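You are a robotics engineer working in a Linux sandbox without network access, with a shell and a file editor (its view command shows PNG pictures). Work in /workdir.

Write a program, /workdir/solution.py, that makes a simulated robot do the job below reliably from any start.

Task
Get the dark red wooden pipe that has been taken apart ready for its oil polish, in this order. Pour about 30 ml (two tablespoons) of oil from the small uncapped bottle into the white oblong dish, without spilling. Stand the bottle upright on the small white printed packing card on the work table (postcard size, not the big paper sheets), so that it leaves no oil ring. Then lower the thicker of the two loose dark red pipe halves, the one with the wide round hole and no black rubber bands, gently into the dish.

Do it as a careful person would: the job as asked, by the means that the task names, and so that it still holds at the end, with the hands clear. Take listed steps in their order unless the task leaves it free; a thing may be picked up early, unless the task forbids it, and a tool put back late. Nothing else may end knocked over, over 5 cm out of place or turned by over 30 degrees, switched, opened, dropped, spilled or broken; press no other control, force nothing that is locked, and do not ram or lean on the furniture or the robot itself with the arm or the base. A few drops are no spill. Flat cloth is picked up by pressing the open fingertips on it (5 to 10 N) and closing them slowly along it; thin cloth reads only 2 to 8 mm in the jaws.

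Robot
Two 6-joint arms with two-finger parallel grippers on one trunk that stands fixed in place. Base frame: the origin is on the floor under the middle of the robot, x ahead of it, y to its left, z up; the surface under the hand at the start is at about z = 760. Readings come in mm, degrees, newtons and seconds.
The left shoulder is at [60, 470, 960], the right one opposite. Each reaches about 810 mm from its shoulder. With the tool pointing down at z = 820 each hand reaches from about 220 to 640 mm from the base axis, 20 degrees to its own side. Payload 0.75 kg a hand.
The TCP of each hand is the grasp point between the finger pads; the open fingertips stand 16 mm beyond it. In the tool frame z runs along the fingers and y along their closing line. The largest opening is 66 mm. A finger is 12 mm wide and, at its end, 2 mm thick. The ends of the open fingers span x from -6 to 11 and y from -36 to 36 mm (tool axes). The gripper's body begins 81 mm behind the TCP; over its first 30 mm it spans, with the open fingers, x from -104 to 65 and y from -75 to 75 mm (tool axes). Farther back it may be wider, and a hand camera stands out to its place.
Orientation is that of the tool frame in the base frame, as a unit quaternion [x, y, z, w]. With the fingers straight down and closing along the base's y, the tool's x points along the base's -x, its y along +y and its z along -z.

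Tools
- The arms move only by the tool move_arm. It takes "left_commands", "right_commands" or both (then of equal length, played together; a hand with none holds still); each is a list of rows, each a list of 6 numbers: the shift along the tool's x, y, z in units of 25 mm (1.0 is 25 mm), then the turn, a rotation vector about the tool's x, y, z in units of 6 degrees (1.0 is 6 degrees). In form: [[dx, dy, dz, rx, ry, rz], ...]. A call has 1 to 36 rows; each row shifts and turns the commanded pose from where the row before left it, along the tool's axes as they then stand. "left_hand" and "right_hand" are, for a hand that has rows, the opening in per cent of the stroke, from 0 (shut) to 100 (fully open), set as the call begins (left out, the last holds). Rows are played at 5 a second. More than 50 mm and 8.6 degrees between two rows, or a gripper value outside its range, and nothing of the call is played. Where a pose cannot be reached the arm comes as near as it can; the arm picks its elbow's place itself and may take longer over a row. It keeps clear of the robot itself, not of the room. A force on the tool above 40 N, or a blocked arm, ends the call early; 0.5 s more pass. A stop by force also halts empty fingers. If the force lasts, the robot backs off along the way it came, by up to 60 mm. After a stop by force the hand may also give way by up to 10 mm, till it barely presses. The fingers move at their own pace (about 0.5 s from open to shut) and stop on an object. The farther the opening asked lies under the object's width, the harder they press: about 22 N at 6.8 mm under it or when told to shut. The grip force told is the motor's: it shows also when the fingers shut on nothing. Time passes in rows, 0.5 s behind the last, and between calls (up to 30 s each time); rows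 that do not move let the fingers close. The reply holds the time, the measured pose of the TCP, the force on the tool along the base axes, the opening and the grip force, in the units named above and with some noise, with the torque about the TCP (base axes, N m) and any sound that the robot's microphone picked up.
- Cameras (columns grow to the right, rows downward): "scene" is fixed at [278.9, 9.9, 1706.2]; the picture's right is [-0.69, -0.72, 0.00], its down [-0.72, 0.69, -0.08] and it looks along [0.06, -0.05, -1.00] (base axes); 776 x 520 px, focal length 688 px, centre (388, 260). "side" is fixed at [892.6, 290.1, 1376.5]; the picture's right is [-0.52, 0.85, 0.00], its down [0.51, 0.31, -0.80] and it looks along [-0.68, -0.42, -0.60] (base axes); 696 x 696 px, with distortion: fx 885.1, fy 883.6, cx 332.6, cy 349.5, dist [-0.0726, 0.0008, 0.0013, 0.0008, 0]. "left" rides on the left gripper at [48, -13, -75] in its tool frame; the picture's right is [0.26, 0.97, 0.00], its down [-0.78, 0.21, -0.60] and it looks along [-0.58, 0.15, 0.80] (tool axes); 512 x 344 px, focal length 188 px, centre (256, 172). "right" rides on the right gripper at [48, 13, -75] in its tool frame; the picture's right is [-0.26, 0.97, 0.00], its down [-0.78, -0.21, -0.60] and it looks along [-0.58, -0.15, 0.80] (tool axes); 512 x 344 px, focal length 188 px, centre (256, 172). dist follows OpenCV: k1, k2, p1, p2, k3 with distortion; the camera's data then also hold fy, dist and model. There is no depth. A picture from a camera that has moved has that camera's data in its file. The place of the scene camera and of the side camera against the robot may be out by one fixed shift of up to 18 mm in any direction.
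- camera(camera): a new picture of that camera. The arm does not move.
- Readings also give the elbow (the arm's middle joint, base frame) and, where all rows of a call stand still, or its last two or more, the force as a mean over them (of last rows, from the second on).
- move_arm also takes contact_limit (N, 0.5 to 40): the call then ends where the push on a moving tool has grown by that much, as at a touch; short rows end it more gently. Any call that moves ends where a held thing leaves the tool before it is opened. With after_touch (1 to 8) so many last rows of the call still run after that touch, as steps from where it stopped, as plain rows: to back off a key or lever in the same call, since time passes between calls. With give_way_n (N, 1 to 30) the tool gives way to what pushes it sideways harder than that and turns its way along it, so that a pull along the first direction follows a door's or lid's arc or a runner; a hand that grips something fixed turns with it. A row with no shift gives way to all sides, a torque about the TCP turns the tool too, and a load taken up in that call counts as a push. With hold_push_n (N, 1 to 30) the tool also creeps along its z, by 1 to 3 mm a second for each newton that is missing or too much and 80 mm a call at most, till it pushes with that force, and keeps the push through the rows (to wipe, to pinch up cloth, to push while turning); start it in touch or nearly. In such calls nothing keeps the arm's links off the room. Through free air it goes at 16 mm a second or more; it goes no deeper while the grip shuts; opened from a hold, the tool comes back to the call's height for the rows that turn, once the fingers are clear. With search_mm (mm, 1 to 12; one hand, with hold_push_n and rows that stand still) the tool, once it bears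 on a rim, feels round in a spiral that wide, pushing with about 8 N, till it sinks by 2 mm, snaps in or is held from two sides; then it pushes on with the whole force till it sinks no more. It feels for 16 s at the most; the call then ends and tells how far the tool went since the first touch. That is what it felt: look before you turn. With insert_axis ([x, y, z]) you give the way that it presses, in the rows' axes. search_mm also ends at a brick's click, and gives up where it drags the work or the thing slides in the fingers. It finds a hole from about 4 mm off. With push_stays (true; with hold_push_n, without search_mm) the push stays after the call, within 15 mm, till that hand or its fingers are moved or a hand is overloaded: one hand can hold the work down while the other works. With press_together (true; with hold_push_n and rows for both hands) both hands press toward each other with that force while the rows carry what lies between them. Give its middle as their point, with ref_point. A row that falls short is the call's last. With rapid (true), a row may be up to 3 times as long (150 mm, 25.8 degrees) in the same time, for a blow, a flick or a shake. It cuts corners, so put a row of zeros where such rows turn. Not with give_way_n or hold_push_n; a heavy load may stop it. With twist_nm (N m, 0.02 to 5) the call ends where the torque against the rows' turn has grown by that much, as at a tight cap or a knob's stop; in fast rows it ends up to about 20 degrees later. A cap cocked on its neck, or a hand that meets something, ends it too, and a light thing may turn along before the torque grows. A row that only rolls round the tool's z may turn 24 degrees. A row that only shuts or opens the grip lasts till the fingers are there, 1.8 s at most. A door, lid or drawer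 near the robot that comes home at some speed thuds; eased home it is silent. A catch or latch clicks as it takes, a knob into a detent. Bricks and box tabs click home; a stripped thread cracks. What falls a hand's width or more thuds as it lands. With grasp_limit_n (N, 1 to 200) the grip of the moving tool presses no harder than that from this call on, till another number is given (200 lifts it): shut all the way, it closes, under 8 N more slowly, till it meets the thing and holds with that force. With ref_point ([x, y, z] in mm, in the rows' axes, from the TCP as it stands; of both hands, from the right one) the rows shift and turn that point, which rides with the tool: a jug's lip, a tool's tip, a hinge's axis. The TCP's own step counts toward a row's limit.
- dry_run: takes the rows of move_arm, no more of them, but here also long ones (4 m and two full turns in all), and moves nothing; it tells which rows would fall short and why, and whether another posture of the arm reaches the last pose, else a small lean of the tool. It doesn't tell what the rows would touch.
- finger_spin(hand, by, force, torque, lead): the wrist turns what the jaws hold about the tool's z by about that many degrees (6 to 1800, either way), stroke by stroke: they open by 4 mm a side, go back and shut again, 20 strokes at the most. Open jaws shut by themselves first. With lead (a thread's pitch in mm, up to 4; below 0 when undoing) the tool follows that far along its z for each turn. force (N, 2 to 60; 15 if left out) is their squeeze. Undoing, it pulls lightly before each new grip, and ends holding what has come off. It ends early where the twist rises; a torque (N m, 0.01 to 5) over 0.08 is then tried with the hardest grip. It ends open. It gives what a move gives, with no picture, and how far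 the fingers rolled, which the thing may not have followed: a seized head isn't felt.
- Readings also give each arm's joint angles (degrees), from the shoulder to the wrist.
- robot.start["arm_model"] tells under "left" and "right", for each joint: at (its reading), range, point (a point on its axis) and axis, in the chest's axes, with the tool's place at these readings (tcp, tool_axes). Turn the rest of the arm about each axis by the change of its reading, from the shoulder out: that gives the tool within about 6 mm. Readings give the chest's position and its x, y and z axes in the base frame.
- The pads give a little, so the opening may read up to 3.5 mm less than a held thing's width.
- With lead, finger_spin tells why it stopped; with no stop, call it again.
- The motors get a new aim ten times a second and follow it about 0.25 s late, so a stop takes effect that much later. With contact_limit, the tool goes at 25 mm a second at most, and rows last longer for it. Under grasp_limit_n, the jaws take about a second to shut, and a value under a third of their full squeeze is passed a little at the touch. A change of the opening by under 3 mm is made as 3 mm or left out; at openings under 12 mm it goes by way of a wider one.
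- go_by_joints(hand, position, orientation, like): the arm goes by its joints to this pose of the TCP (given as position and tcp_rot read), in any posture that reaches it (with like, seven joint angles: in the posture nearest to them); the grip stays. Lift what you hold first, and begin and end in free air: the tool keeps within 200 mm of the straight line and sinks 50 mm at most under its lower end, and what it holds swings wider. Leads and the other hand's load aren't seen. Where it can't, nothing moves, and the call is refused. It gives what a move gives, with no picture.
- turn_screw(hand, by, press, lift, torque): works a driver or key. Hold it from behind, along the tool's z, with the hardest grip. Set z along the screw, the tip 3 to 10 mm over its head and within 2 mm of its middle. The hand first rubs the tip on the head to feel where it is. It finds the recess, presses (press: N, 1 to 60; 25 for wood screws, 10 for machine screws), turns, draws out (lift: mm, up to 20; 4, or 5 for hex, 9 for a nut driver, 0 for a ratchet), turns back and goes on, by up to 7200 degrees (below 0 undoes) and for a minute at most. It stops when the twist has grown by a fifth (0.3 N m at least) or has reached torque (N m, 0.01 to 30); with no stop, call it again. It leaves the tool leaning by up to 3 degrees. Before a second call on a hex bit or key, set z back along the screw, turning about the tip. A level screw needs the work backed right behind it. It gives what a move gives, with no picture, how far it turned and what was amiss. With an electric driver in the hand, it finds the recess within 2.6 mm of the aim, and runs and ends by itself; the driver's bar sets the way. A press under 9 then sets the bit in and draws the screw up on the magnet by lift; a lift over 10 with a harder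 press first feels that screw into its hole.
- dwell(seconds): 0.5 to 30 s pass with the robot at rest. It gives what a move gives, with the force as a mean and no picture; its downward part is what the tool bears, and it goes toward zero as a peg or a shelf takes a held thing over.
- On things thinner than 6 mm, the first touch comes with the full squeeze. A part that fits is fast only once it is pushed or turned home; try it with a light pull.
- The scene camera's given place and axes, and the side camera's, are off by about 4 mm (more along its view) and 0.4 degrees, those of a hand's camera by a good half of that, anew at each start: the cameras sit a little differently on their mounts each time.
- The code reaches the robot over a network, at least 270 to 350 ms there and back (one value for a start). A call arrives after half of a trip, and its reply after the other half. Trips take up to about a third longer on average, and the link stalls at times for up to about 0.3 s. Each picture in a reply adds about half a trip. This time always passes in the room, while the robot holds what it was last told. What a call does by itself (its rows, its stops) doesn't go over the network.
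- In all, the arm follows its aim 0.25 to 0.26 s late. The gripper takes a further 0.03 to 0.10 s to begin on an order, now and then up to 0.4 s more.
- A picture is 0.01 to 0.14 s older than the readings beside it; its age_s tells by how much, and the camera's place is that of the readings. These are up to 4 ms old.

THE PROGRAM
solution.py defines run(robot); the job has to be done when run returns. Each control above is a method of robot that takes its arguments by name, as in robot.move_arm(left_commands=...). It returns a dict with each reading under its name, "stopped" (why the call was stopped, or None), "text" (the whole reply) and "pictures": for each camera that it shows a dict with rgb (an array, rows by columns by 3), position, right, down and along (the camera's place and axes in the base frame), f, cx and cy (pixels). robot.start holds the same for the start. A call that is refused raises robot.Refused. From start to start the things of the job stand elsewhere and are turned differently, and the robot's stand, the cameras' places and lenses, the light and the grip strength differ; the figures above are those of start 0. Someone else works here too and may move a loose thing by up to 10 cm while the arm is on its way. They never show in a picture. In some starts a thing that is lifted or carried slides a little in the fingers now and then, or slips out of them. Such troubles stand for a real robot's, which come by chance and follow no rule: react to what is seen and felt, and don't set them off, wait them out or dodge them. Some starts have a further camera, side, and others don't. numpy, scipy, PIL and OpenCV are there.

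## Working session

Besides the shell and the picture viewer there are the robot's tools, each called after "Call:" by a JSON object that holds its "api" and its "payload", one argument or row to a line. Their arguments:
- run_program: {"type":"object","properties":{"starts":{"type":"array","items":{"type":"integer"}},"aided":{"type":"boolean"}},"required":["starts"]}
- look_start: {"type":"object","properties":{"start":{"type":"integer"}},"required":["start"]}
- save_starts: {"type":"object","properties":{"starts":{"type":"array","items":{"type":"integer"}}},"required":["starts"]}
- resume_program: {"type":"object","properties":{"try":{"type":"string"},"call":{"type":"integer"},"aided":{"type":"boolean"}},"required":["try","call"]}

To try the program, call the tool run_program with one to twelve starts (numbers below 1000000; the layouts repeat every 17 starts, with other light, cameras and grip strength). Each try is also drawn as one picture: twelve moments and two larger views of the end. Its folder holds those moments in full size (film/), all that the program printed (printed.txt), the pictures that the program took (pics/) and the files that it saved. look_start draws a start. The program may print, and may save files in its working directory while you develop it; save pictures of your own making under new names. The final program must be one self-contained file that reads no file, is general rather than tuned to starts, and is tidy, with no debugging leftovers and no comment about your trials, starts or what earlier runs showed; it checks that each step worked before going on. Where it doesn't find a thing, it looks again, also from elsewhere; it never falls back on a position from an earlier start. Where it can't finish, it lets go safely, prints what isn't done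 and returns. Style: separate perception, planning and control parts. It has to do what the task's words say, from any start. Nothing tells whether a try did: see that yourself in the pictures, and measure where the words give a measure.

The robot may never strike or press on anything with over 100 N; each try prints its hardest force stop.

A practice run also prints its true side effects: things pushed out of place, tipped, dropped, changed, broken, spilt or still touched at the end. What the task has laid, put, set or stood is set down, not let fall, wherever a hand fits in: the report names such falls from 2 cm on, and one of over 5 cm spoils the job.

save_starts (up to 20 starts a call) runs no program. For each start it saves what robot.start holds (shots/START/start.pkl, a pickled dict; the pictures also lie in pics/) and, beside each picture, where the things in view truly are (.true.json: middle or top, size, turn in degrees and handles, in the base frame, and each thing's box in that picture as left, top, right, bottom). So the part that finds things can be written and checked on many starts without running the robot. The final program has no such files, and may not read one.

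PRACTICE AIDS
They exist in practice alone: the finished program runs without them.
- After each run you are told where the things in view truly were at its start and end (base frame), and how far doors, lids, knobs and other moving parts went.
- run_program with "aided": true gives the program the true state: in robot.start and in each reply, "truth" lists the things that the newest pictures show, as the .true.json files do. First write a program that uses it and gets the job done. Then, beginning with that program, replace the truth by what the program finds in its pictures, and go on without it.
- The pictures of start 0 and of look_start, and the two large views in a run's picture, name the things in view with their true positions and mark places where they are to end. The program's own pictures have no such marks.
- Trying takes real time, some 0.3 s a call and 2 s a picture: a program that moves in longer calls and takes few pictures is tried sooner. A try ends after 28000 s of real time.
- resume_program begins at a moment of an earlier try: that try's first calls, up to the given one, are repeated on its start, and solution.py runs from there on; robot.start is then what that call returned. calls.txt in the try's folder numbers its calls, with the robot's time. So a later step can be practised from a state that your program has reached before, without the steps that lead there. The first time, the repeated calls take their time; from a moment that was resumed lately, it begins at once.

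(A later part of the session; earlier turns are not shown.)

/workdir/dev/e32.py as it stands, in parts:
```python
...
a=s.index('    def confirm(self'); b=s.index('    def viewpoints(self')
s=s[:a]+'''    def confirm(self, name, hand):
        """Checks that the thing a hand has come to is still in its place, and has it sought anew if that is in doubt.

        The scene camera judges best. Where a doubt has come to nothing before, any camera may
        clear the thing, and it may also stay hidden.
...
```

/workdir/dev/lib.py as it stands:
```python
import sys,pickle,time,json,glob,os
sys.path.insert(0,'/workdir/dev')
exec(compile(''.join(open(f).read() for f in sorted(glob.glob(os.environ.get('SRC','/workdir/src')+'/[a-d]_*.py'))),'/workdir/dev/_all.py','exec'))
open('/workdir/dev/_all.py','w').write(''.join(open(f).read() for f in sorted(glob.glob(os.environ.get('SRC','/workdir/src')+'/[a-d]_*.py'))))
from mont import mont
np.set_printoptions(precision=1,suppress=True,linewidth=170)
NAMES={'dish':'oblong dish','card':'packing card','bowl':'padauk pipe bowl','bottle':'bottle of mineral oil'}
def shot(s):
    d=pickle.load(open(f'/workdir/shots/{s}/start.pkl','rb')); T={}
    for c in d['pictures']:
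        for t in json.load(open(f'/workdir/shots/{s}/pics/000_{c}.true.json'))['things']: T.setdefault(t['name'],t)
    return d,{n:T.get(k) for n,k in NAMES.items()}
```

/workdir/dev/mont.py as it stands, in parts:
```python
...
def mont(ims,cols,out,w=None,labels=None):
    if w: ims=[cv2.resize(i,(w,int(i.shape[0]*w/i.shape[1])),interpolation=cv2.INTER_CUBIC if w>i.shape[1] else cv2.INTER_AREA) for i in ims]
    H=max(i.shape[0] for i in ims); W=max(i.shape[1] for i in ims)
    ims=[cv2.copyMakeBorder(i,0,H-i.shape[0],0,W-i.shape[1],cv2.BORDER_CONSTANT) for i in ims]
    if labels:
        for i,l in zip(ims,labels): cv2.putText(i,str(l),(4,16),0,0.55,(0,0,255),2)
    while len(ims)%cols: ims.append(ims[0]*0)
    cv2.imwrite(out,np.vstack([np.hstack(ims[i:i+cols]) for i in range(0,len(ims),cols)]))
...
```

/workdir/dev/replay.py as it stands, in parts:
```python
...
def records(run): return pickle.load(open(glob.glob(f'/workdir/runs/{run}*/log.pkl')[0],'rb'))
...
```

Call:
{"api": "run_program", "payload": {
  "starts": [281,326,327,329,333,335]
}}

```text
start 281: the program ran to its end; ended at 418 s after 210 calls; force stops 0; side effects: none; picture: runs/028_start281/film.png
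truly, at the start (base frame, mm): bottle of mineral oil middle [390.0, -193.0, 821.0], turned -19.0 degrees; oblong dish middle [418.0, 43.0, 768.0], turned 102.0 degrees; packing card middle [465.0, -160.0, 761.0], turned -90.0 degrees; padauk pipe bowl middle [310.0, 40.0, 777.0], turned -90.0 degrees; padauk pipe stem middle [389.0, 72.0, 775.0], turned -84.0 degrees; pat of beeswax middle [413.0, 125.0, 768.0], turned 65.0 degrees; lid middle [490.0, -300.0, 767.0], turned -90.0 degrees; blue polishing cloth middle [372.0, 10.0, 772.0], its own corners [[405.0, -4.0, 767.0], [386.0, 41.0, 770.0], [343.0, 24.0, 764.0], [357.0, -23.0, 767.0]], 94% lying open; lid middle [685.0, -325.0, 780.0], turned -78.0 degrees; bloodwood pipe stem middle [629.0, 187.0, 794.0], turned -27.0 degrees; rubber ring middle [630.0, 170.0, 785.0]; tin of paste wax middle [685.0, -325.0, 770.0], turned -78.0 degrees; bloodwood pipe bowl middle [629.0, 187.0, 778.0], turned -27.0 degrees; bar of buffing compound middle [670.0, -440.0, 771.0], turned -76.0 degrees; walnut pipe stem middle [691.0, 163.0, 795.0], turned -35.0 degrees; paper towel middle [665.0, -15.0, 760.0], its own corners [[525.0, 235.0, 761.0], [525.0, -265.0, 762.0], [805.0, -265.0, 763.0], [805.0, 235.0, 760.0]], 100% lying open
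truly, at the end (base frame, mm): bottle of mineral oil middle [468.0, -161.0, 823.0], turned -22.0 degrees; oblong dish middle [418.0, 43.0, 768.0], turned 102.0 degrees; packing card middle [465.0, -160.0, 761.0], turned -90.0 degrees; padauk pipe bowl middle [437.0, 22.0, 782.0], turned 12.0 degrees; lid middle [490.0, -300.0, 767.0], turned -90.0 degrees; pat of beeswax middle [413.0, 125.0, 768.0], turned 65.0 degrees; padauk pipe stem middle [389.0, 72.0, 775.0], turned -84.0 degrees; bar of buffing compound middle [670.0, -440.0, 771.0], turned -76.0 degrees; bloodwood pipe stem middle [629.0, 187.0, 794.0], turned -27.0 degrees; lid middle [685.0, -325.0, 780.0], turned -78.0 degrees
SHOVE bottle [ -5. -15.] 2
Trying again, as the bottle is not seen where it was.
SHOVE dish1 [27. 29.] -10
Trying again, as the dish is not seen where it was.
The dish holds about 32 ml of oil.
SHOVE card [-77.  56.] 7
Trying again, as the card is not seen where it was.
SHOVE bowl [-45.  40.] 11
Trying again, as the bowl is not seen where it was.
DROP at 0.9
Trying again, as the bowl slipped out of the fingers.
The job is done.

start 326: the program ran to its end; ended at 721 s after 365 calls; force stops 0; side effects: none; picture: runs/028_start326/film.png
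truly, at the start (base frame, mm): bottle of mineral oil middle [395.0, -150.0, 821.0], turned -90.0 degrees; oblong dish middle [485.0, 60.0, 768.0], turned -90.0 degrees; packing card middle [515.0, -160.0, 761.0], turned -90.0 degrees; padauk pipe bowl middle [360.0, 40.0, 777.0], turned -90.0 degrees; padauk pipe stem middle [507.0, 26.0, 775.0], turned 84.0 degrees; pat of beeswax middle [472.0, -22.0, 768.0], turned -127.0 degrees; blue polishing cloth middle [537.0, 82.0, 772.0], its own corners [[508.0, 103.0, 767.0], [517.0, 55.0, 770.0], [563.0, 63.0, 764.0], [558.0, 111.0, 767.0]], 94% lying open; bloodwood pipe stem middle [679.0, 187.0, 794.0], turned -27.0 degrees; rubber ring middle [680.0, 170.0, 785.0]; bloodwood pipe bowl middle [679.0, 187.0, 778.0], turned -27.0 degrees; lid middle [540.0, -300.0, 767.0], turned -90.0 degrees
truly, at the end (base frame, mm): bottle of mineral oil middle [517.0, -158.0, 823.0], turned -100.0 degrees; oblong dish middle [483.0, 64.0, 768.0], turned -89.0 degrees; packing card middle [515.0, -160.0, 761.0], turned -90.0 degrees; padauk pipe bowl middle [466.0, 111.0, 782.0], turned 169.0 degrees; lid middle [540.0, -300.0, 767.0], turned -90.0 degrees
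SHOVE bottle [-40.  45.] 10
Trying again, as the bottle is not seen where it was.
SHOVE dish1 [ 12. -22.] -5
Trying again, as the dish is not seen where it was.
The dish holds about 31 ml of oil.
SHOVE card [-60.  -5.] -6
Trying again, as the card is not seen where it was.
SHOVE bowl [-19. -57.] -15
Trying again, as the bowl is not seen where it was.
DROP at 0.9
Trying again, as the bowl slipped out of the fingers.
Trying again, as the bowl slid in the fingers.
Trying again, as the bowl slid in the fingers.
Trying again, as the bowl slid in the fingers.
Trying again, as the bowl slid in the fingers.
Trying again, as the bowl slid in the fingers.
Stopped, as the bowl slid in the fingers. Not done: lower the pipe bowl into the dish.

start 327: the program ran to its end; ended at 517 s after 265 calls; force stops 0; side effects: none; picture: runs/028_start327/film.png
truly, at the start (base frame, mm): bottle of mineral oil middle [295.0, -150.0, 821.0], turned -90.0 degrees; oblong dish middle [385.0, 60.0, 768.0], turned -90.0 degrees; packing card middle [415.0, -160.0, 761.0], turned -90.0 degrees; padauk pipe bowl middle [260.0, 40.0, 777.0], turned -90.0 degrees; blue polishing cloth middle [437.0, 82.0, 772.0], its own corners [[408.0, 103.0, 767.0], [417.0, 55.0, 770.0], [463.0, 63.0, 764.0], [458.0, 111.0, 767.0]], 94% lying open; padauk pipe stem middle [407.0, 25.0, 775.0], turned 84.0 degrees; pat of beeswax middle [372.0, -22.0, 768.0], turned -127.0 degrees; lid middle [440.0, -300.0, 767.0], turned -90.0 degrees; bloodwood pipe stem middle [579.0, 187.0, 794.0], turned -27.0 degrees; rubber ring middle [580.0, 170.0, 785.0]; bloodwood pipe bowl middle [579.0, 187.0, 778.0], turned -27.0 degrees; walnut pipe stem middle [641.0, 163.0, 795.0], turned -35.0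 degrees; rubber ring middle [640.0, 147.0, 785.0]; walnut pipe bowl middle [641.0, 163.0, 779.0], turned -35.0 degrees; lid middle [635.0, -325.0, 780.0], turned -78.0 degrees; paper towel middle [615.0, -15.0, 760.0], its own corners [[475.0, 235.0, 761.0], [475.0, -265.0, 762.0], [755.0, -265.0, 763.0], [755.0, 235.0, 760.0]], 100% lying open
truly, at the end (base frame, mm): bottle of mineral oil middle [414.0, -166.0, 823.0], turned -132.0 degrees; oblong dish middle [384.0, 57.0, 768.0], turned -90.0 degrees; packing card middle [415.0, -160.0, 761.0], turned -90.0 degrees; padauk pipe bowl middle [381.0, 122.0, 782.0], turned 135.0 degrees; lid middle [440.0, -300.0, 767.0], turned -90.0 degrees; bar of buffing compound middle [620.0, -440.0, 771.0], turned -76.0 degrees; lid middle [635.0, -325.0, 780.0], turned -78.0 degrees; bloodwood pipe stem middle [579.0, 187.0, 794.0], turned -27.0 degrees; tin of paste wax middle [635.0, -325.0, 770.0], turned -78.0 degrees; bloodwood pipe bowl middle [579.0, 187.0, 778.0], turned -27.0 degrees; rubber ring middle [580.0, 170.0, 785.0]; left eye shield of the buffer middle [752.0, -450.0, 954.0], turned to -0.0 degrees (shut 0.0, open 95.0); blue polishing cloth middle [436.0, 80.0, 771.0], its own corners [[407.0, 101.0, 766.0], [417.0, 53.0, 766.0], [460.0, 62.0, 763.0], [455.0, 110.0, 765.0]], 91% lying open; yellow rag middle [601.0, -586.0, 762.0], its own corners [[531.0, -533.0, 762.0], [546.0, -654.0, 761.0], [667.0, -635.0, 765.0], [648.0, -517.0, 763.0]], 95% lying open
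truly, parts that move: left eye shield of the buffer turns from 0 (shut) to 95 (open) degrees: -0 at the start, -0 to -0 on the way, -0 at the end; wheels of the buffer turns from 0 (shut) to 360 (open) degrees: 0 at the start, 0 to 0 on the way, 0 at the end
SHOVE bottle [-13. -38.] 2
Trying again, as the bottle is not seen where it was.
SHOVE dish1 [95. -7.] -13
Trying again, as the dish is not seen where it was.
The dish holds about 30 ml of oil.
SHOVE card [25. -4.] 9
Trying again, as the card is not seen where it was.
SHOVE bowl [-12. -10.] -9
Trying again, as the bowl is not seen where it was.
DROP at 0.9
Trying again, as the bowl slipped out of the fingers.
Trying again, as the bowl slid in the fingers.
The job is done.

start 329: the program ran to its end; ended at 432 s after 217 calls; force stops 0; side effects: none; picture: runs/028_start329/film.png
truly, at the start (base frame, mm): bottle of mineral oil middle [295.0, -150.0, 821.0], turned -90.0 degrees; oblong dish middle [385.0, 60.0, 768.0], turned -90.0 degrees; packing card middle [415.0, -160.0, 761.0], turned -90.0 degrees; padauk pipe bowl middle [260.0, 40.0, 777.0], turned -90.0 degrees; pat of beeswax middle [372.0, -22.0, 768.0], turned -127.0 degrees; lid middle [440.0, -300.0, 767.0], turned -90.0 degrees; padauk pipe stem middle [407.0, 25.0, 775.0], turned 84.0 degrees; blue polishing cloth middle [437.0, 82.0, 772.0], its own corners [[408.0, 103.0, 767.0], [417.0, 55.0, 770.0], [463.0, 63.0, 764.0], [458.0, 111.0, 767.0]], 94% lying open; bloodwood pipe stem middle [579.0, 187.0, 794.0], turned -27.0 degrees; rubber ring middle [580.0, 170.0, 785.0]; paper towel middle [615.0, -15.0, 760.0], its own corners [[475.0, 235.0, 761.0], [475.0, -265.0, 762.0], [755.0, -265.0, 763.0],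 [755.0, 235.0, 760.0]], 100% lying open; bloodwood pipe bowl middle [579.0, 187.0, 778.0], turned -27.0 degrees; lid middle [635.0, -325.0, 780.0], turned -78.0 degrees
truly, at the end (base frame, mm): bottle of mineral oil middle [413.0, -161.0, 823.0], turned -131.0 degrees; oblong dish middle [385.0, 60.0, 768.0], turned -90.0 degrees; packing card middle [415.0, -160.0, 761.0], turned -90.0 degrees; padauk pipe bowl middle [379.0, 121.0, 782.0], turned -1.0 degrees; lid middle [440.0, -300.0, 767.0], turned -90.0 degrees; bar of buffing compound middle [620.0, -440.0, 771.0], turned -76.0 degrees; lid middle [635.0, -325.0, 780.0], turned -78.0 degrees; bloodwood pipe stem middle [579.0, 187.0, 794.0], turned -27.0 degrees; tin of paste wax middle [635.0, -325.0, 770.0], turned -78.0 degrees; bloodwood pipe bowl middle [579.0, 187.0, 778.0], turned -27.0 degrees; left eye shield of the buffer middle [752.0, -450.0, 954.0], turned to -0.0 degrees (shut 0.0, open 95.0); rubber ring middle [580.0, 170.0, 785.0]; oak pipe stem middle [665.0, 425.0, 776.0], turned 7.0 degrees; yellow rag middle [601.0, -586.0, 762.0], its own corners [[531.0, -533.0, 762.0], [546.0, -654.0, 761.0], [667.0, -635.0, 765.0], [648.0, -517.0, 763.0]], 95% lying open; blue polishing cloth middle [437.0, 82.0, 771.0], its own corners [[408.0, 103.0, 766.0], [418.0, 55.0, 766.0], [461.0, 63.0, 763.0], [456.0, 111.0, 766.0]], 91% lying open
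truly, parts that move: left eye shield of the buffer turns from 0 (shut) to 95 (open) degrees: -0 at the start, -0 to -0 on the way, -0 at the end; wheels of the buffer turns from 0 (shut) to 360 (open) degrees: 0 at the start, 0 to 0 on the way, 0 at the end
SHOVE bottle [-25.   2.] -13
Trying again, as the bottle is not seen where it was.
SHOVE dish1 [ 91. -27.] -10
Trying again, as the dish is not seen where it was.
The dish holds about 29 ml of oil.
SHOVE card [ 38. -14.] -4
Trying again, as the card is not seen where it was.
SHOVE bowl [ -9. -13.] 2
Trying again, as the bowl is not seen where it was.
DROP at 0.05
Trying again, as the bowl slipped out of the fingers.
The job is done.

start 333: the program ran to its end; ended at 304 s after 160 calls; force stops 0; side effects: none; picture: runs/028_start333/film.png
truly, at the start (base frame, mm): bottle of mineral oil middle [379.0, -66.0, 821.0], turned -38.0 degrees; oblong dish middle [449.0, 112.0, 768.0], turned 92.0 degrees; packing card middle [465.0, -110.0, 761.0], turned -90.0 degrees; padauk pipe bowl middle [310.0, 90.0, 777.0], turned -90.0 degrees; blue polishing cloth middle [398.0, 87.0, 772.0], its own corners [[428.0, 68.0, 767.0], [417.0, 115.0, 770.0], [372.0, 106.0, 764.0], [378.0, 58.0, 767.0]], 93% lying open; lid middle [490.0, -250.0, 767.0], turned -90.0 degrees; padauk pipe stem middle [426.0, 145.0, 775.0], turned -94.0 degrees; pat of beeswax middle [458.0, 194.0, 768.0], turned 55.0 degrees; paper towel middle [665.0, 35.0, 760.0], its own corners [[525.0, 285.0, 761.0], [525.0, -215.0, 762.0], [805.0, -215.0, 763.0], [805.0, 285.0, 760.0]], 100% lying open
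truly, at the end (base frame, mm): bottle of mineral oil middle [470.0, -132.0, 823.0], turned -50.0 degrees; oblong dish middle [449.0, 112.0, 768.0], turned 92.0 degrees; packing card middle [465.0, -110.0, 761.0], turned -90.0 degrees; padauk pipe bowl middle [310.0, 90.0, 777.0], turned -90.0 degrees; lid middle [490.0, -250.0, 767.0], turned -90.0 degrees; pat of beeswax middle [458.0, 194.0, 768.0], turned 55.0 degrees; padauk pipe stem middle [426.0, 145.0, 775.0], turned -94.0 degrees; bloodwood pipe stem middle [629.0, 237.0, 794.0], turned -27.0 degrees; blue polishing cloth middle [398.0, 87.0, 771.0], its own corners [[428.0, 68.0, 766.0], [416.0, 115.0, 766.0], [373.0, 105.0, 763.0], [380.0, 58.0, 767.0]], 90% lying open; bloodwood pipe bowl middle [629.0, 237.0, 778.0], turned -27.0 degrees; bar of buffing compound middle [670.0, -390.0, 771.0], turned -76.0 degrees
SHOVE bottle [ 1. 25.] 3
Trying again, as the bottle is not seen where it was.
SHOVE dish1 [-6. 15.] -14
Trying again, as the dish is not seen where it was.
The dish holds about 30 ml of oil.
SHOVE card [  2. -25.] 4
Stopped, as the card is nowhere to be seen standing on the table. Not done: stand the bottle on the card; lower the pipe bowl into the dish.

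start 335: the program ran to its end; ended at 459 s after 223 calls; force stops 0; side effects: none; picture: runs/028_start335/film.png
truly, at the start (base frame, mm): bottle of mineral oil middle [295.0, -150.0, 821.0], turned -90.0 degrees; oblong dish middle [385.0, 60.0, 768.0], turned -90.0 degrees; packing card middle [415.0, -160.0, 761.0], turned -90.0 degrees; padauk pipe bowl middle [260.0, 40.0, 777.0], turned -90.0 degrees; blue polishing cloth middle [437.0, 82.0, 772.0], its own corners [[408.0, 103.0, 767.0], [417.0, 55.0, 770.0], [463.0, 63.0, 764.0], [458.0, 111.0, 767.0]], 94% lying open; padauk pipe stem middle [407.0, 25.0, 775.0], turned 84.0 degrees; pat of beeswax middle [372.0, -22.0, 768.0], turned -127.0 degrees; lid middle [440.0, -300.0, 767.0], turned -90.0 degrees; bloodwood pipe stem middle [579.0, 187.0, 794.0], turned -27.0 degrees; rubber ring middle [580.0, 170.0, 785.0]; bloodwood pipe bowl middle [579.0, 187.0, 778.0], turned -27.0 degrees; walnut pipe stem middle [641.0, 163.0, 795.0], turned -35.0 degrees; rubber ring middle [640.0, 147.0, 785.0]; walnut pipe bowl middle [641.0, 163.0, 779.0], turned -35.0 degrees; paper towel middle [615.0, -15.0, 760.0], its own corners [[475.0, 235.0, 761.0], [475.0, -265.0, 762.0], [755.0, -265.0, 763.0], [755.0, 235.0, 760.0]], 100% lying open; maple pipe stem middle [686.0, 144.0, 794.0], turned -28.0 degrees
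truly, at the end (base frame, mm): bottle of mineral oil middle [416.0, -160.0, 823.0], turned -139.0 degrees; oblong dish middle [399.0, 59.0, 768.0], turned -96.0 degrees; packing card middle [415.0, -160.0, 761.0], turned -90.0 degrees; padauk pipe bowl middle [416.0, 125.0, 782.0], turned 134.0 degrees; lid middle [440.0, -300.0, 767.0], turned -90.0 degrees; bar of buffing compound middle [620.0, -440.0, 771.0], turned -76.0 degrees; bloodwood pipe stem middle [579.0, 187.0, 794.0], turned -27.0 degrees; lid middle [635.0, -325.0, 780.0], turned -78.0 degrees; bloodwood pipe bowl middle [579.0, 187.0, 778.0], turned -27.0 degrees; rubber ring middle [580.0, 170.0, 785.0]; tin of paste wax middle [635.0, -325.0, 770.0], turned -78.0 degrees; oak pipe stem middle [665.0, 425.0, 776.0], turned 7.0 degrees; left eye shield of the buffer middle [752.0, -450.0, 954.0], turned to -0.0 degrees (shut 0.0, open 95.0); oak pipe bowl middle [677.0, 475.0, 782.0], turned 3.0 degrees; blue polishing cloth middle [452.0, 77.0, 772.0], its own corners [[426.0, 100.0, 766.0], [430.0, 51.0, 766.0], [472.0, 58.0, 763.0], [473.0, 105.0, 771.0]], 87% lying open; yellow rag middle [601.0, -586.0, 762.0], its own corners [[531.0, -533.0, 762.0], [546.0, -654.0, 761.0], [667.0, -635.0, 765.0], [648.0, -517.0, 763.0]], 95% lying open
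truly, parts that move: left eye shield of the buffer turns from 0 (shut) to 95 (open) degrees: -0 at the start, -0 to -0 on the way, -0 at the end
SHOVE bottle [ 92. -22.] 2
Trying again, as the bottle is not seen where it was.
SHOVE dish1 [56. 77.] 10
Trying again, as the right arm cannot reach far enough.
The dish holds about 30 ml of oil.
SHOVE card [-39.  11.] -14
Trying again, as the card is not seen where it was.
SHOVE bowl [  0. -40.] 11
Trying again, as the bowl is not seen where it was.
DROP at 0.05
Trying again, as the bowl slipped out of the fingers.
Trying again, as the bowl finds nothing to stand on.
Trying again, as the dish is not seen where it was.
The job is done.
```

```bash
cd /workdir; f(){ grep -v "^oil\|^roll\|^amounts\|^watch" runs/028_start$1/dbg.txt | cut -c1-175; }; echo == 333; f 333 | tail -42 | grep -v "^nudge" | head -24; echo == 335; f 335 | tail -75 | head -52
```

```text
== 333
observe: #121 left bowl. card+[ 467.9 -131.7] dish. off=[ 0.  -0.  -0.7  0.9  1.   0.6] z=760.3
follow: 1 l t=217.3 p=[340.6 403.9 297.1] lack=[ 0.4 -3.8  3.3] 2.0d q=[ 14. -13. 105.  -0.  89.  -3.] F=[13.4, -3.9, 3.3] w=66.0
follow: #123 bottle True slide=[ 0.1  0.2 -0.5] [-0.1 -1.  -0. ]
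observe: #123 right bowl. card. dish. off=[ 0.1 -0.6  0.5  1.1 -1.5 -1.7] z=760.3
follow: #125 bottle True slide=[ 0.3  0.2 -0.1] [-0.1 -0.5 -0. ]
observe: #125 right bowl. card+[ 468.1 -131.5] dish. off=[ 0.  -0.4  0.8  1.1 -1.2 -1.8] z=760.3
grip: right 66.0 w=65.8 g=0.1
follow: 5 r t=240.9 p=[ 406.3 -182.8  123. ] lack=[-0.4 -0.9 -1.7] 0.7d q=[ 40.  13. 137.   0. -30.  -0.] F=[9.8, 6.6, -10.4] w=65.8
follow: 1 r t=246.0 p=[ 340.7 -398.7  298.5] lack=[-0.7 -0.8  1.8] 0.8d q=[ 14. -13. 105.   1.  89.  -1.] F=[-0.2, 1.0, -10.5] w=65.8
observe: #137 scene bowl+[308.9  92.6] cardX dish+[449.1 116.7] bottle+[ 471.1 -129.3] z=760.3 [1.6s]
discover: card scene False
follow: 1 l t=253.1 p=[351.1 124.8 282.5] lack=[ 0.7 -2.2  0.4] 0.8d q=[50. 12. 79. -0. 80. -0.] F=[-8.9, 12.8, -5.3] w=66.0
discover: card left False
follow: 1 l t=257.4 p=[297.7 185.9 239. ] lack=[0.9 0.1 1.7] 0.7d q=[ 50. -13. 120.   0.  45.  -0.] F=[9.0, -10.8, 2.7] w=66.0
discover: card left False
follow: 1 l t=261.3 p=[291.4 270.1 282.1] lack=[1.1 0.6 0.8] 0.2d q=[ 41. -16. 111.   0.  75.  -0.] F=[-0.2, -1.7, -9.3] w=66.0
discover: card left False
follow: 1 l t=265.3 p=[227.9 324.2 238.7] lack=[1.8 0.4 2. ] 0.9d q=[ 41. -44. 142.   0.  55.  -0.] F=[5.5, -8.3, 5.3] w=66.0
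discover: card left False
follow: 1 l t=270.5 p=[369.   28.1 237.1] lack=[ 1.2 -1.8  3.6] 0.5d q=[55. 18. 81.  0. 53. -0.] F=[-8.4, 13.8, -1.8] w=66.0
discover: card left False
follow: 1 l t=275.8 p=[340.6 398.3 297. ] lack=[-0.6  1.2  3.3] 0.8d q=[ 14. -13. 105.   1.  89.  -1.] F=[13.1, -4.2, 3.5] w=66.0
follow: 1 r t=278.9 p=[ 351.9 -126.2  282.7] lack=[ 2.2  3.7 -0.4] 0.6d q=[50. 11. 79.  0. 80.  0.] F=[-10.6, -13.4, -6.0] w=65.8
discover: card right False [1.6s]
== 335
observe: #152 left dish. card. bottle. off=[-1.4  0.1  0.1  0.   3.5 -2.8] z=760.1
follow: 3 l t=284.4 p=[255.6  51.9  71.1] lack=[ 0.2 -0.7  2. ] 0.2d q=[ 65.  31.  91.  -0.  59. -24.] F=[-0.4, 1.1, -10.2] w=25.3
follow: #154 bowl True slide=[-0.4 -1.4 -0. ] [ 0.   0.1 -0. ]
observe: #154 left dish. card. bottle. off=[-1.4  0.1  0.   0.3  3.4 -2.8] z=760.1
follow: 1 l t=287.8 p=[262.   53.9  73.3] lack=[ 0.9  0.8 -1.8] 0.2d q=[ 64.  31.  90.  -0.  59. -31.] F=[-4.2, 5.5, -7.7] w=25.3
grip: left 47.0 w=46.9 g=0.0
follow: 5 l t=306.4 p=[345.8  75.  196.9] lack=[10.7 28.8  2. ] 28.8d q=[ 55.  27.  71.  -2.  82. -97.] F=[-0.6, 2.2, -9.6] w=46.9
follow: 1 l t=313.0 p=[187.6 333.4 297.8] lack=[152.4  66.1   2.2] 28.7d q=[ 49. -33. 120.  -2.  93.  63.] F=[8.8, -8.4, 6.0] w=46.9
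observe: #162 scene dish+[383.3  65. ] card+[ 414.8 -155.5] bottle+[ 415.3 -156.3] z=760.1
discover: bowl scene True
observe: #164 scene dish+[383.3  65. ] card+[ 414.8 -155.5] bottle+[ 415.3 -156.3] bowl+[261.2  46.1] z=760.1
bowl_grip: left z [  0.   0. -10.] gap 7 [4.4s]
grip: left 66.0 w=65.8 g=0.1
follow: 1 l t=326.2 p=[287.5 -15.  148.5] lack=[-25.5  70.1  -4.4] 29.0d q=[65. 39. 59. -1. 80. -2.] F=[-9.8, 25.4, -3.3] w=65.8
observe: #167 scene dish+[383.3  65. ] card+[ 414.8 -155.5] bottle+[ 415.3 -156.3] bowl. z=760.1
observe: #168 left dish+[383.1  65. ] card+[ 414.7 -155.6] bottle+[ 415.2 -156.3] bowl+[261.   46.1] off=[-1.2  0.2  0.  -0.2  3.6 -2.7] z=760.1
follow: 4 l t=333.2 p=[287.1 -16.5  83.4] lack=[-25.2  71.6   0.6] 29.4d q=[66. 44. 63. -2. 73. -0.] F=[11.4, -25.3, -2.3] w=65.8
grip: left 47.0 w=46.9 g=0.1
observe: #171 scene dish+[383.1  65. ] card+[ 414.7 -155.6] bottle+[ 415.2 -156.3] bowl. z=760.1
observe: #172 left dish. card+[ 414.8 -155.8] bottle+[ 415.3 -156.5] bowl+[261.2  45.9] off=[-1.4  0.2  0.   0.3  3.6 -3.1] z=760.0
follow: 4 l t=342.2 p=[287.7 -17.4  38.2] lack=[-25.6  72.3   0.3] 29.3d q=[66. 48. 66. -2. 67. -0.] F=[7.7, -16.0, -6.3] w=46.9
observe: #174 scene dish+[383.3  64.8] card+[ 414.8 -155.8] bottle+[ 415.3 -156.5] bowl. z=760.0
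observe: #175 left dish. card+[ 414.8 -155.7] bottle+[ 415.3 -156.4] bowl+[261.2  46. ] off=[-1.4  0.1 -0.   0.4  3.6 -3.1] z=760.0
nudge: l t=346.5 p=[232.3  27.3  30.7] lack=[29.9 27.6 -6.8] 11.8d q=[ 69.  37.  89.  -2.  54. -14.] F=[6.9, -19.5, -4.8] w=46.9
nudge: l t=348.9 p=[255.4  53.6  27.1] lack=[ 6.7  1.3 -3.1] 0.7d q=[ 65.  35.  93.  -0.  51. -31.] F=[7.0, -17.9, -4.7] w=46.9
nudge: l t=350.3 p=[263.3  55.1  22.9] lack=[-1.2 -0.2  1.1] 0.0d q=[ 64.  36.  92.   0.  52. -32.] F=[-8.4, 16.4, 2.0] w=46.9
grip: left 0 w=25.2 g=33.4
follow: #180 bowl True slide=[21.7  0.9 21.7] [1.8 3.3 3. ] [2.1s]
observe: #180 left dish. card. bottle. off=[-1.4  0.2 -0.   0.3  3.5 -2.9] z=760.0
follow: 3 l t=357.8 p=[262.3  54.9  72.2] lack=[1.5 0.  0.5] 0.5d q=[ 64.  31.  91.   0.  58. -33.] F=[-1.5, 1.8, -9.2] w=25.2
follow: #182 bowl True slide=[23.3  0.3 21.4] [1.8 2.3 1.5] [2.3s]
observe: #182 left dish. card. bottle. off=[-1.4  0.2 -0.   0.3  3.5 -2.9] z=760.0
follow: 1 l t=362.7 p=[260.1  33.2  94.8] lack=[ 0.9 -0.6  0.2] 0.6d q=[ 65.  30.  87.   0.  60. -30.] F=[-1.1, 3.4, -9.8] w=25.2
follow: #184 bowl True slide=[23.2  0.5 21.2] [1.8 2.  1.4]
observe: #184 left dish. card. bottle. off=[-1.4  0.2 -0.   0.3  3.5 -2.9] z=760.0
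nudge: l t=365.9 p=[259.6  32.9  65.9] lack=[ 1.2 -0.4 -3.1] 0.4d q=[ 66.  33.  87.  -1.  57. -29.] F=[2.0, -2.1, 5.4] w=25.2
follow: #186 bowl True slide=[23.2  0.5 21.3] [1.8 2.1 1.2] [1.9s]
observe: #186 left dish. card. bottle. off=[-1.4  0.2 -0.   0.3  3.5 -2.9] z=760.0
nudge: l t=370.1 p=[260.5  32.3  57.5] lack=[0.3 0.3 0.5] 0.2d q=[ 66.  34.  88.  -1.  56. -29.] F=[2.7, -4.1, 6.0] w=25.2
nudge: l t=371.5 p=[260.3  31.8  52.2] lack=[ 0.5  0.8 -0.4] 0.2d q=[ 66.  34.  88.  -1.  55. -29.] F=[1.9, -4.2, 6.3] w=25.2
nudge: l t=372.7 p=[259.6  33.2  49. ] lack=[ 1.2 -0.6  0.7] 0.2d q=[ 66.  35.  89.  -1.  54. -29.] F=[0.2, -2.5, 5.2] w=25.2
nudge: l t=374.2 p=[259.9  33.3  46.2] lack=[ 0.8 -0.7  0.4] 0.3d q=[ 66.  35.  88.  -1.  54. -29.] F=[-6.7, 16.5, 2.9] w=25.2
nudge: l t=375.4 p=[261.3  32.4  43.8] lack=[-0.5  0.2 -0. ] 0.5d q=[ 65.  36.  88.  -0.  54. -29.] F=[-6.6, 14.6, 4.3] w=25.2
nudge: l t=376.9 p=[262.2  32.5  40.9] lack=[-1.5  0.1  0.4] 0.4d q=[ 65.  36.  89.  -1.  53. -29.] F=[1.6, -4.8, 4.1] w=25.2
nudge: l t=378.2 p=[260.6  32.7  38.4] lack=[ 0.2 -0.1 -0.1] 0.2d q=[ 66.  36.  89.  -0.  53. -29.] F=[-0.6, 0.7, 4.3] w=25.2
nudge: l t=379.4 p=[260.8  33.   37. ] lack=[-0.  -0.4 -1.2] 0.2d q=[ 66.  36.  89.  -1.  53. -29.] F=[2.1, -3.1, 5.4] w=25.2
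nudge: l t=380.6 p=[260.4  33.7  33. ] lack=[ 0.4 -1.1  1.5] 0.3d q=[ 66.  36.  89.  -1.  52. -29.] F=[-0.8, 2.7, 5.0] w=25.2
nudge: l t=381.9 p=[260.6  34.2  29.2] lack=[ 0.2 -1.6  1.3] 0.5d q=[ 66.  37.  89.  -1.  52. -29.] F=[-2.0, 7.2, 4.5] w=25.2
observe: #197 scene dish+[383.3  64.8] card+[ 414.8 -155.8] bottle+[ 415.3 -156.4] z=760.0
follow: 1 l t=394.7 p=[362.6 136.   97.2] lack=[4.  1.5 1.6] 0.6d q=[  47.   28.   91.    3.   63. -163.] F=[7.2, -8.0, -7.3] w=25.1
observe: #200 scene dishX card+[ 414.8 -155.8] bottle+[ 415.3 -156.4] z=760.0
observe: #201 scene card+[ 414.8 -155.8] bottle+[ 415.3 -156.4] z=760.0
```

View /workdir/runs/028_start335/film.png

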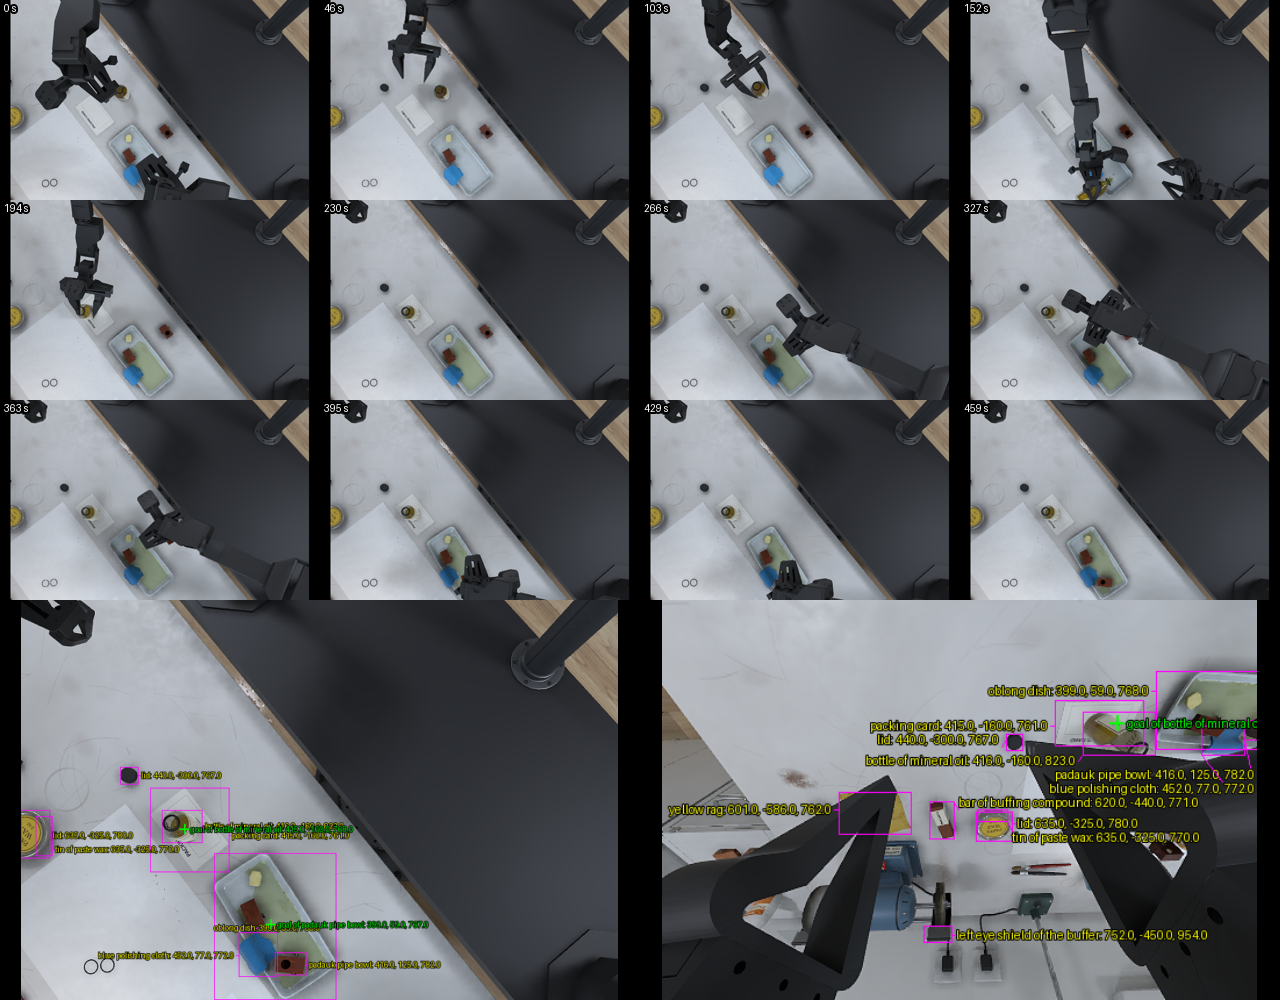

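```bash
cd /workdir; grep "#11[0-9]\|#12[01]" runs/028_start333/dbg.txt | cut -c1-150; cd dev; python3 - <<'EOF'
from replay import *
ims=[];lab=[]
for run,ns in (('028_start333',(117,118,121,125)),('028_start335',(180,))):
    st,rec=records(run)
    for n in ns:
        m,k,r=rec[n-1]
        if m=='camera': ims.append(cv2.resize(np.ascontiguousarray(r['pictures'][k['camera']]['rgb'][:,:,::-1]),(776,520),interpolation=cv2.INTER_CUBIC)); lab.append(f'{run[-3:]} #{n}')
mont(ims,3,'/workdir/viz/a.png',640,lab)
EOF
```

```text
follow: #111 bottle True slide=[ 0.3 -0.3 -0. ] [ 0.1 -0.9 -0.6]
observe: #111 right bowl. card. dish. off=[ 0.2 -0.6  0.4  1.2 -1.5 -1.7] z=760.5
observe: #115 scene dish+[448.7 117.3] z=760.5
observe: #117 scene bowl+[308.4  93.1] card. dish+[448.7 117.3] z=760.5
follow: #118 bottle True slide=[-0.   0.2 -0.5] [-0.1 -1.6 -0.1]
observe: #118 right bowl. card. dish. off=[ 0.2 -0.6  0.4  1.1 -1.5 -1.7] z=760.5
observe: #119 left bowl+[308.8  92.3] card. dish. off=[ 0.1  0.2 -0.5 -1.2  1.5 -1.4] z=760.5
observe: #121 left bowl. card+[ 467.9 -131.7] dish. off=[ 0.  -0.  -0.7  0.9  1.   0.6] z=760.3
```

View /workdir/viz/a.png

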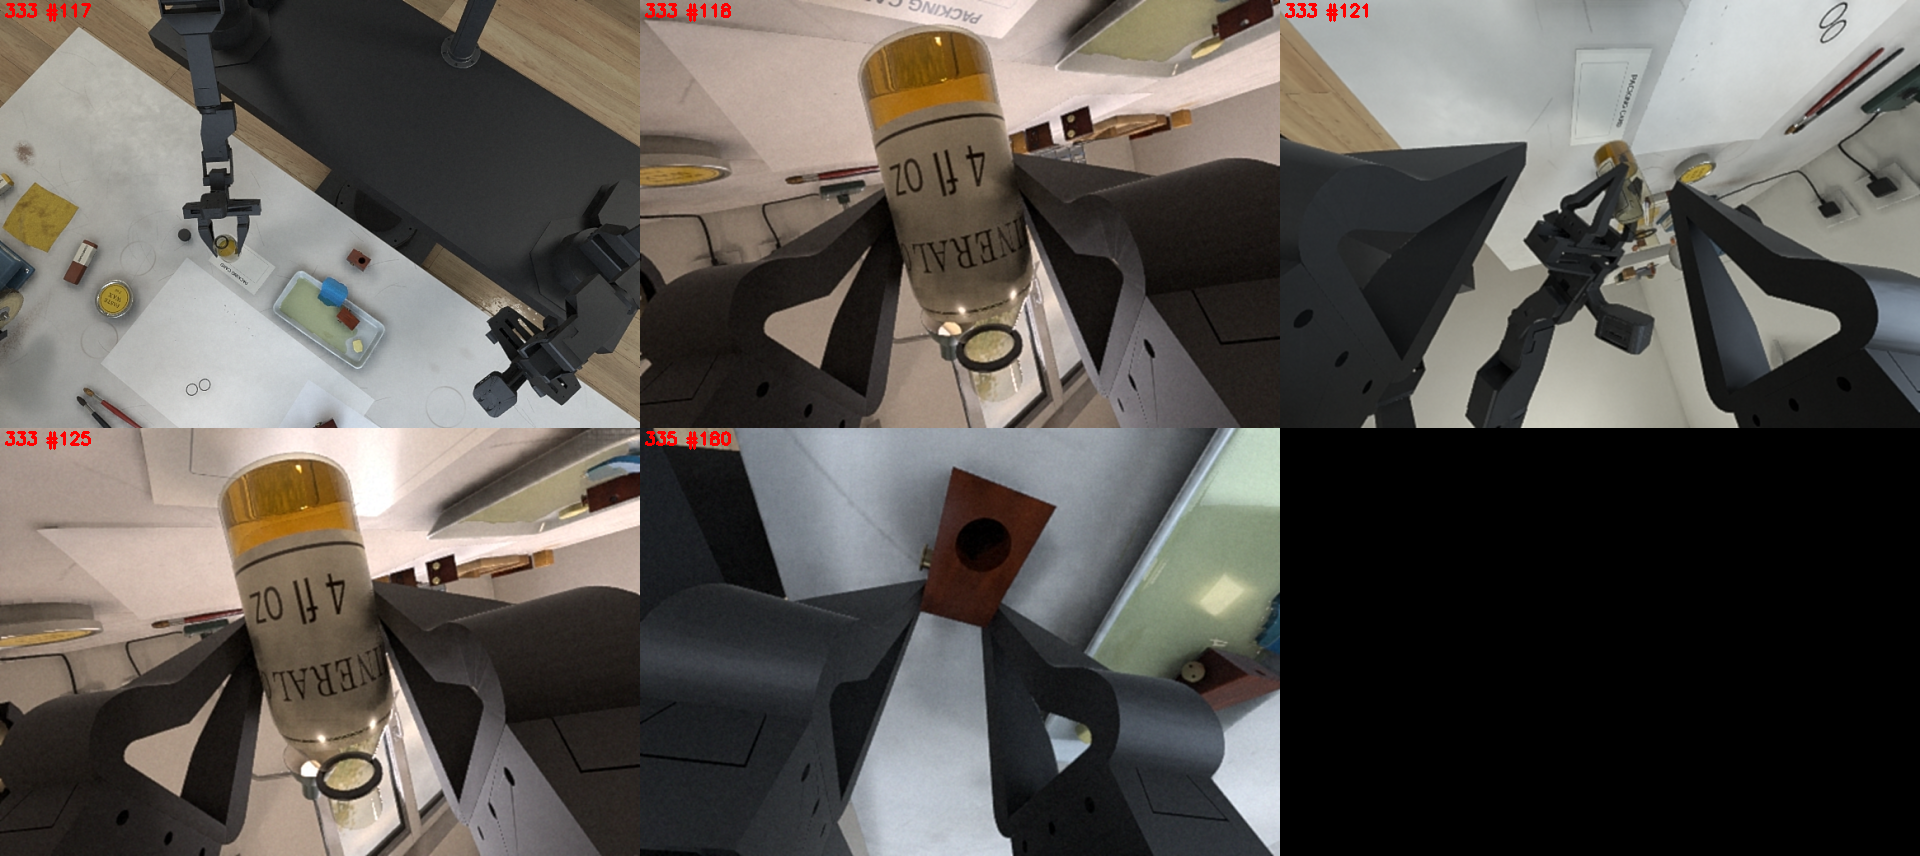

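```bash
cd /workdir && wc -l src/*.py && cat build.sh && ls dev | head -80 && ls runs | tail -5
```

```text
  189 src/a_base.py
  693 src/b_perception.py
  332 src/c_planning.py
  468 src/d_control.py
 1682 total
#!/bin/bash
cd /workdir; cat src/[a-d]_*.py > solution.py
if [ "$1" = dev ]; then cat dev/tail.py >> solution.py; fi
python3 -m py_compile solution.py
__pycache__
_all.py
calib.py
crop.py
dose.py
drop.py
e2.py
e3.py
e30.py
e31.py
e32.py
e4.py
e40.py
e5.py
e6.py
e60.py
e61.py
e62.py
e63.py
e64.py
e65.py
e66.py
ed.py
exp.sh
exp_tpl.py
flow.py
flow2.py
flow3.py
geo.py
h.py
held.pkl
inject.py
kin.py
left.py
level.py
level2.py
lib.py
mont.py
per.py
poses.pkl
replay.py
replay018.py
show.py
t1.py
t10.py
t11.py
t12.py
t13.py
t14.py
t15.py
t16.py
t17.py
t18.py
t19.py
t2.py
t20.py
t21.py
t22.py
t23.py
t24.py
t3.py
t30.py
t31.py
t32.py
t33.py
t4.py
t40.py
t41.py
t42.py
t5.py
t50.py
t51.py
t6.py
t7.py
t8.py
t9.py
tail.py
028_start326
028_start327
028_start329
028_start333
028_start335
```

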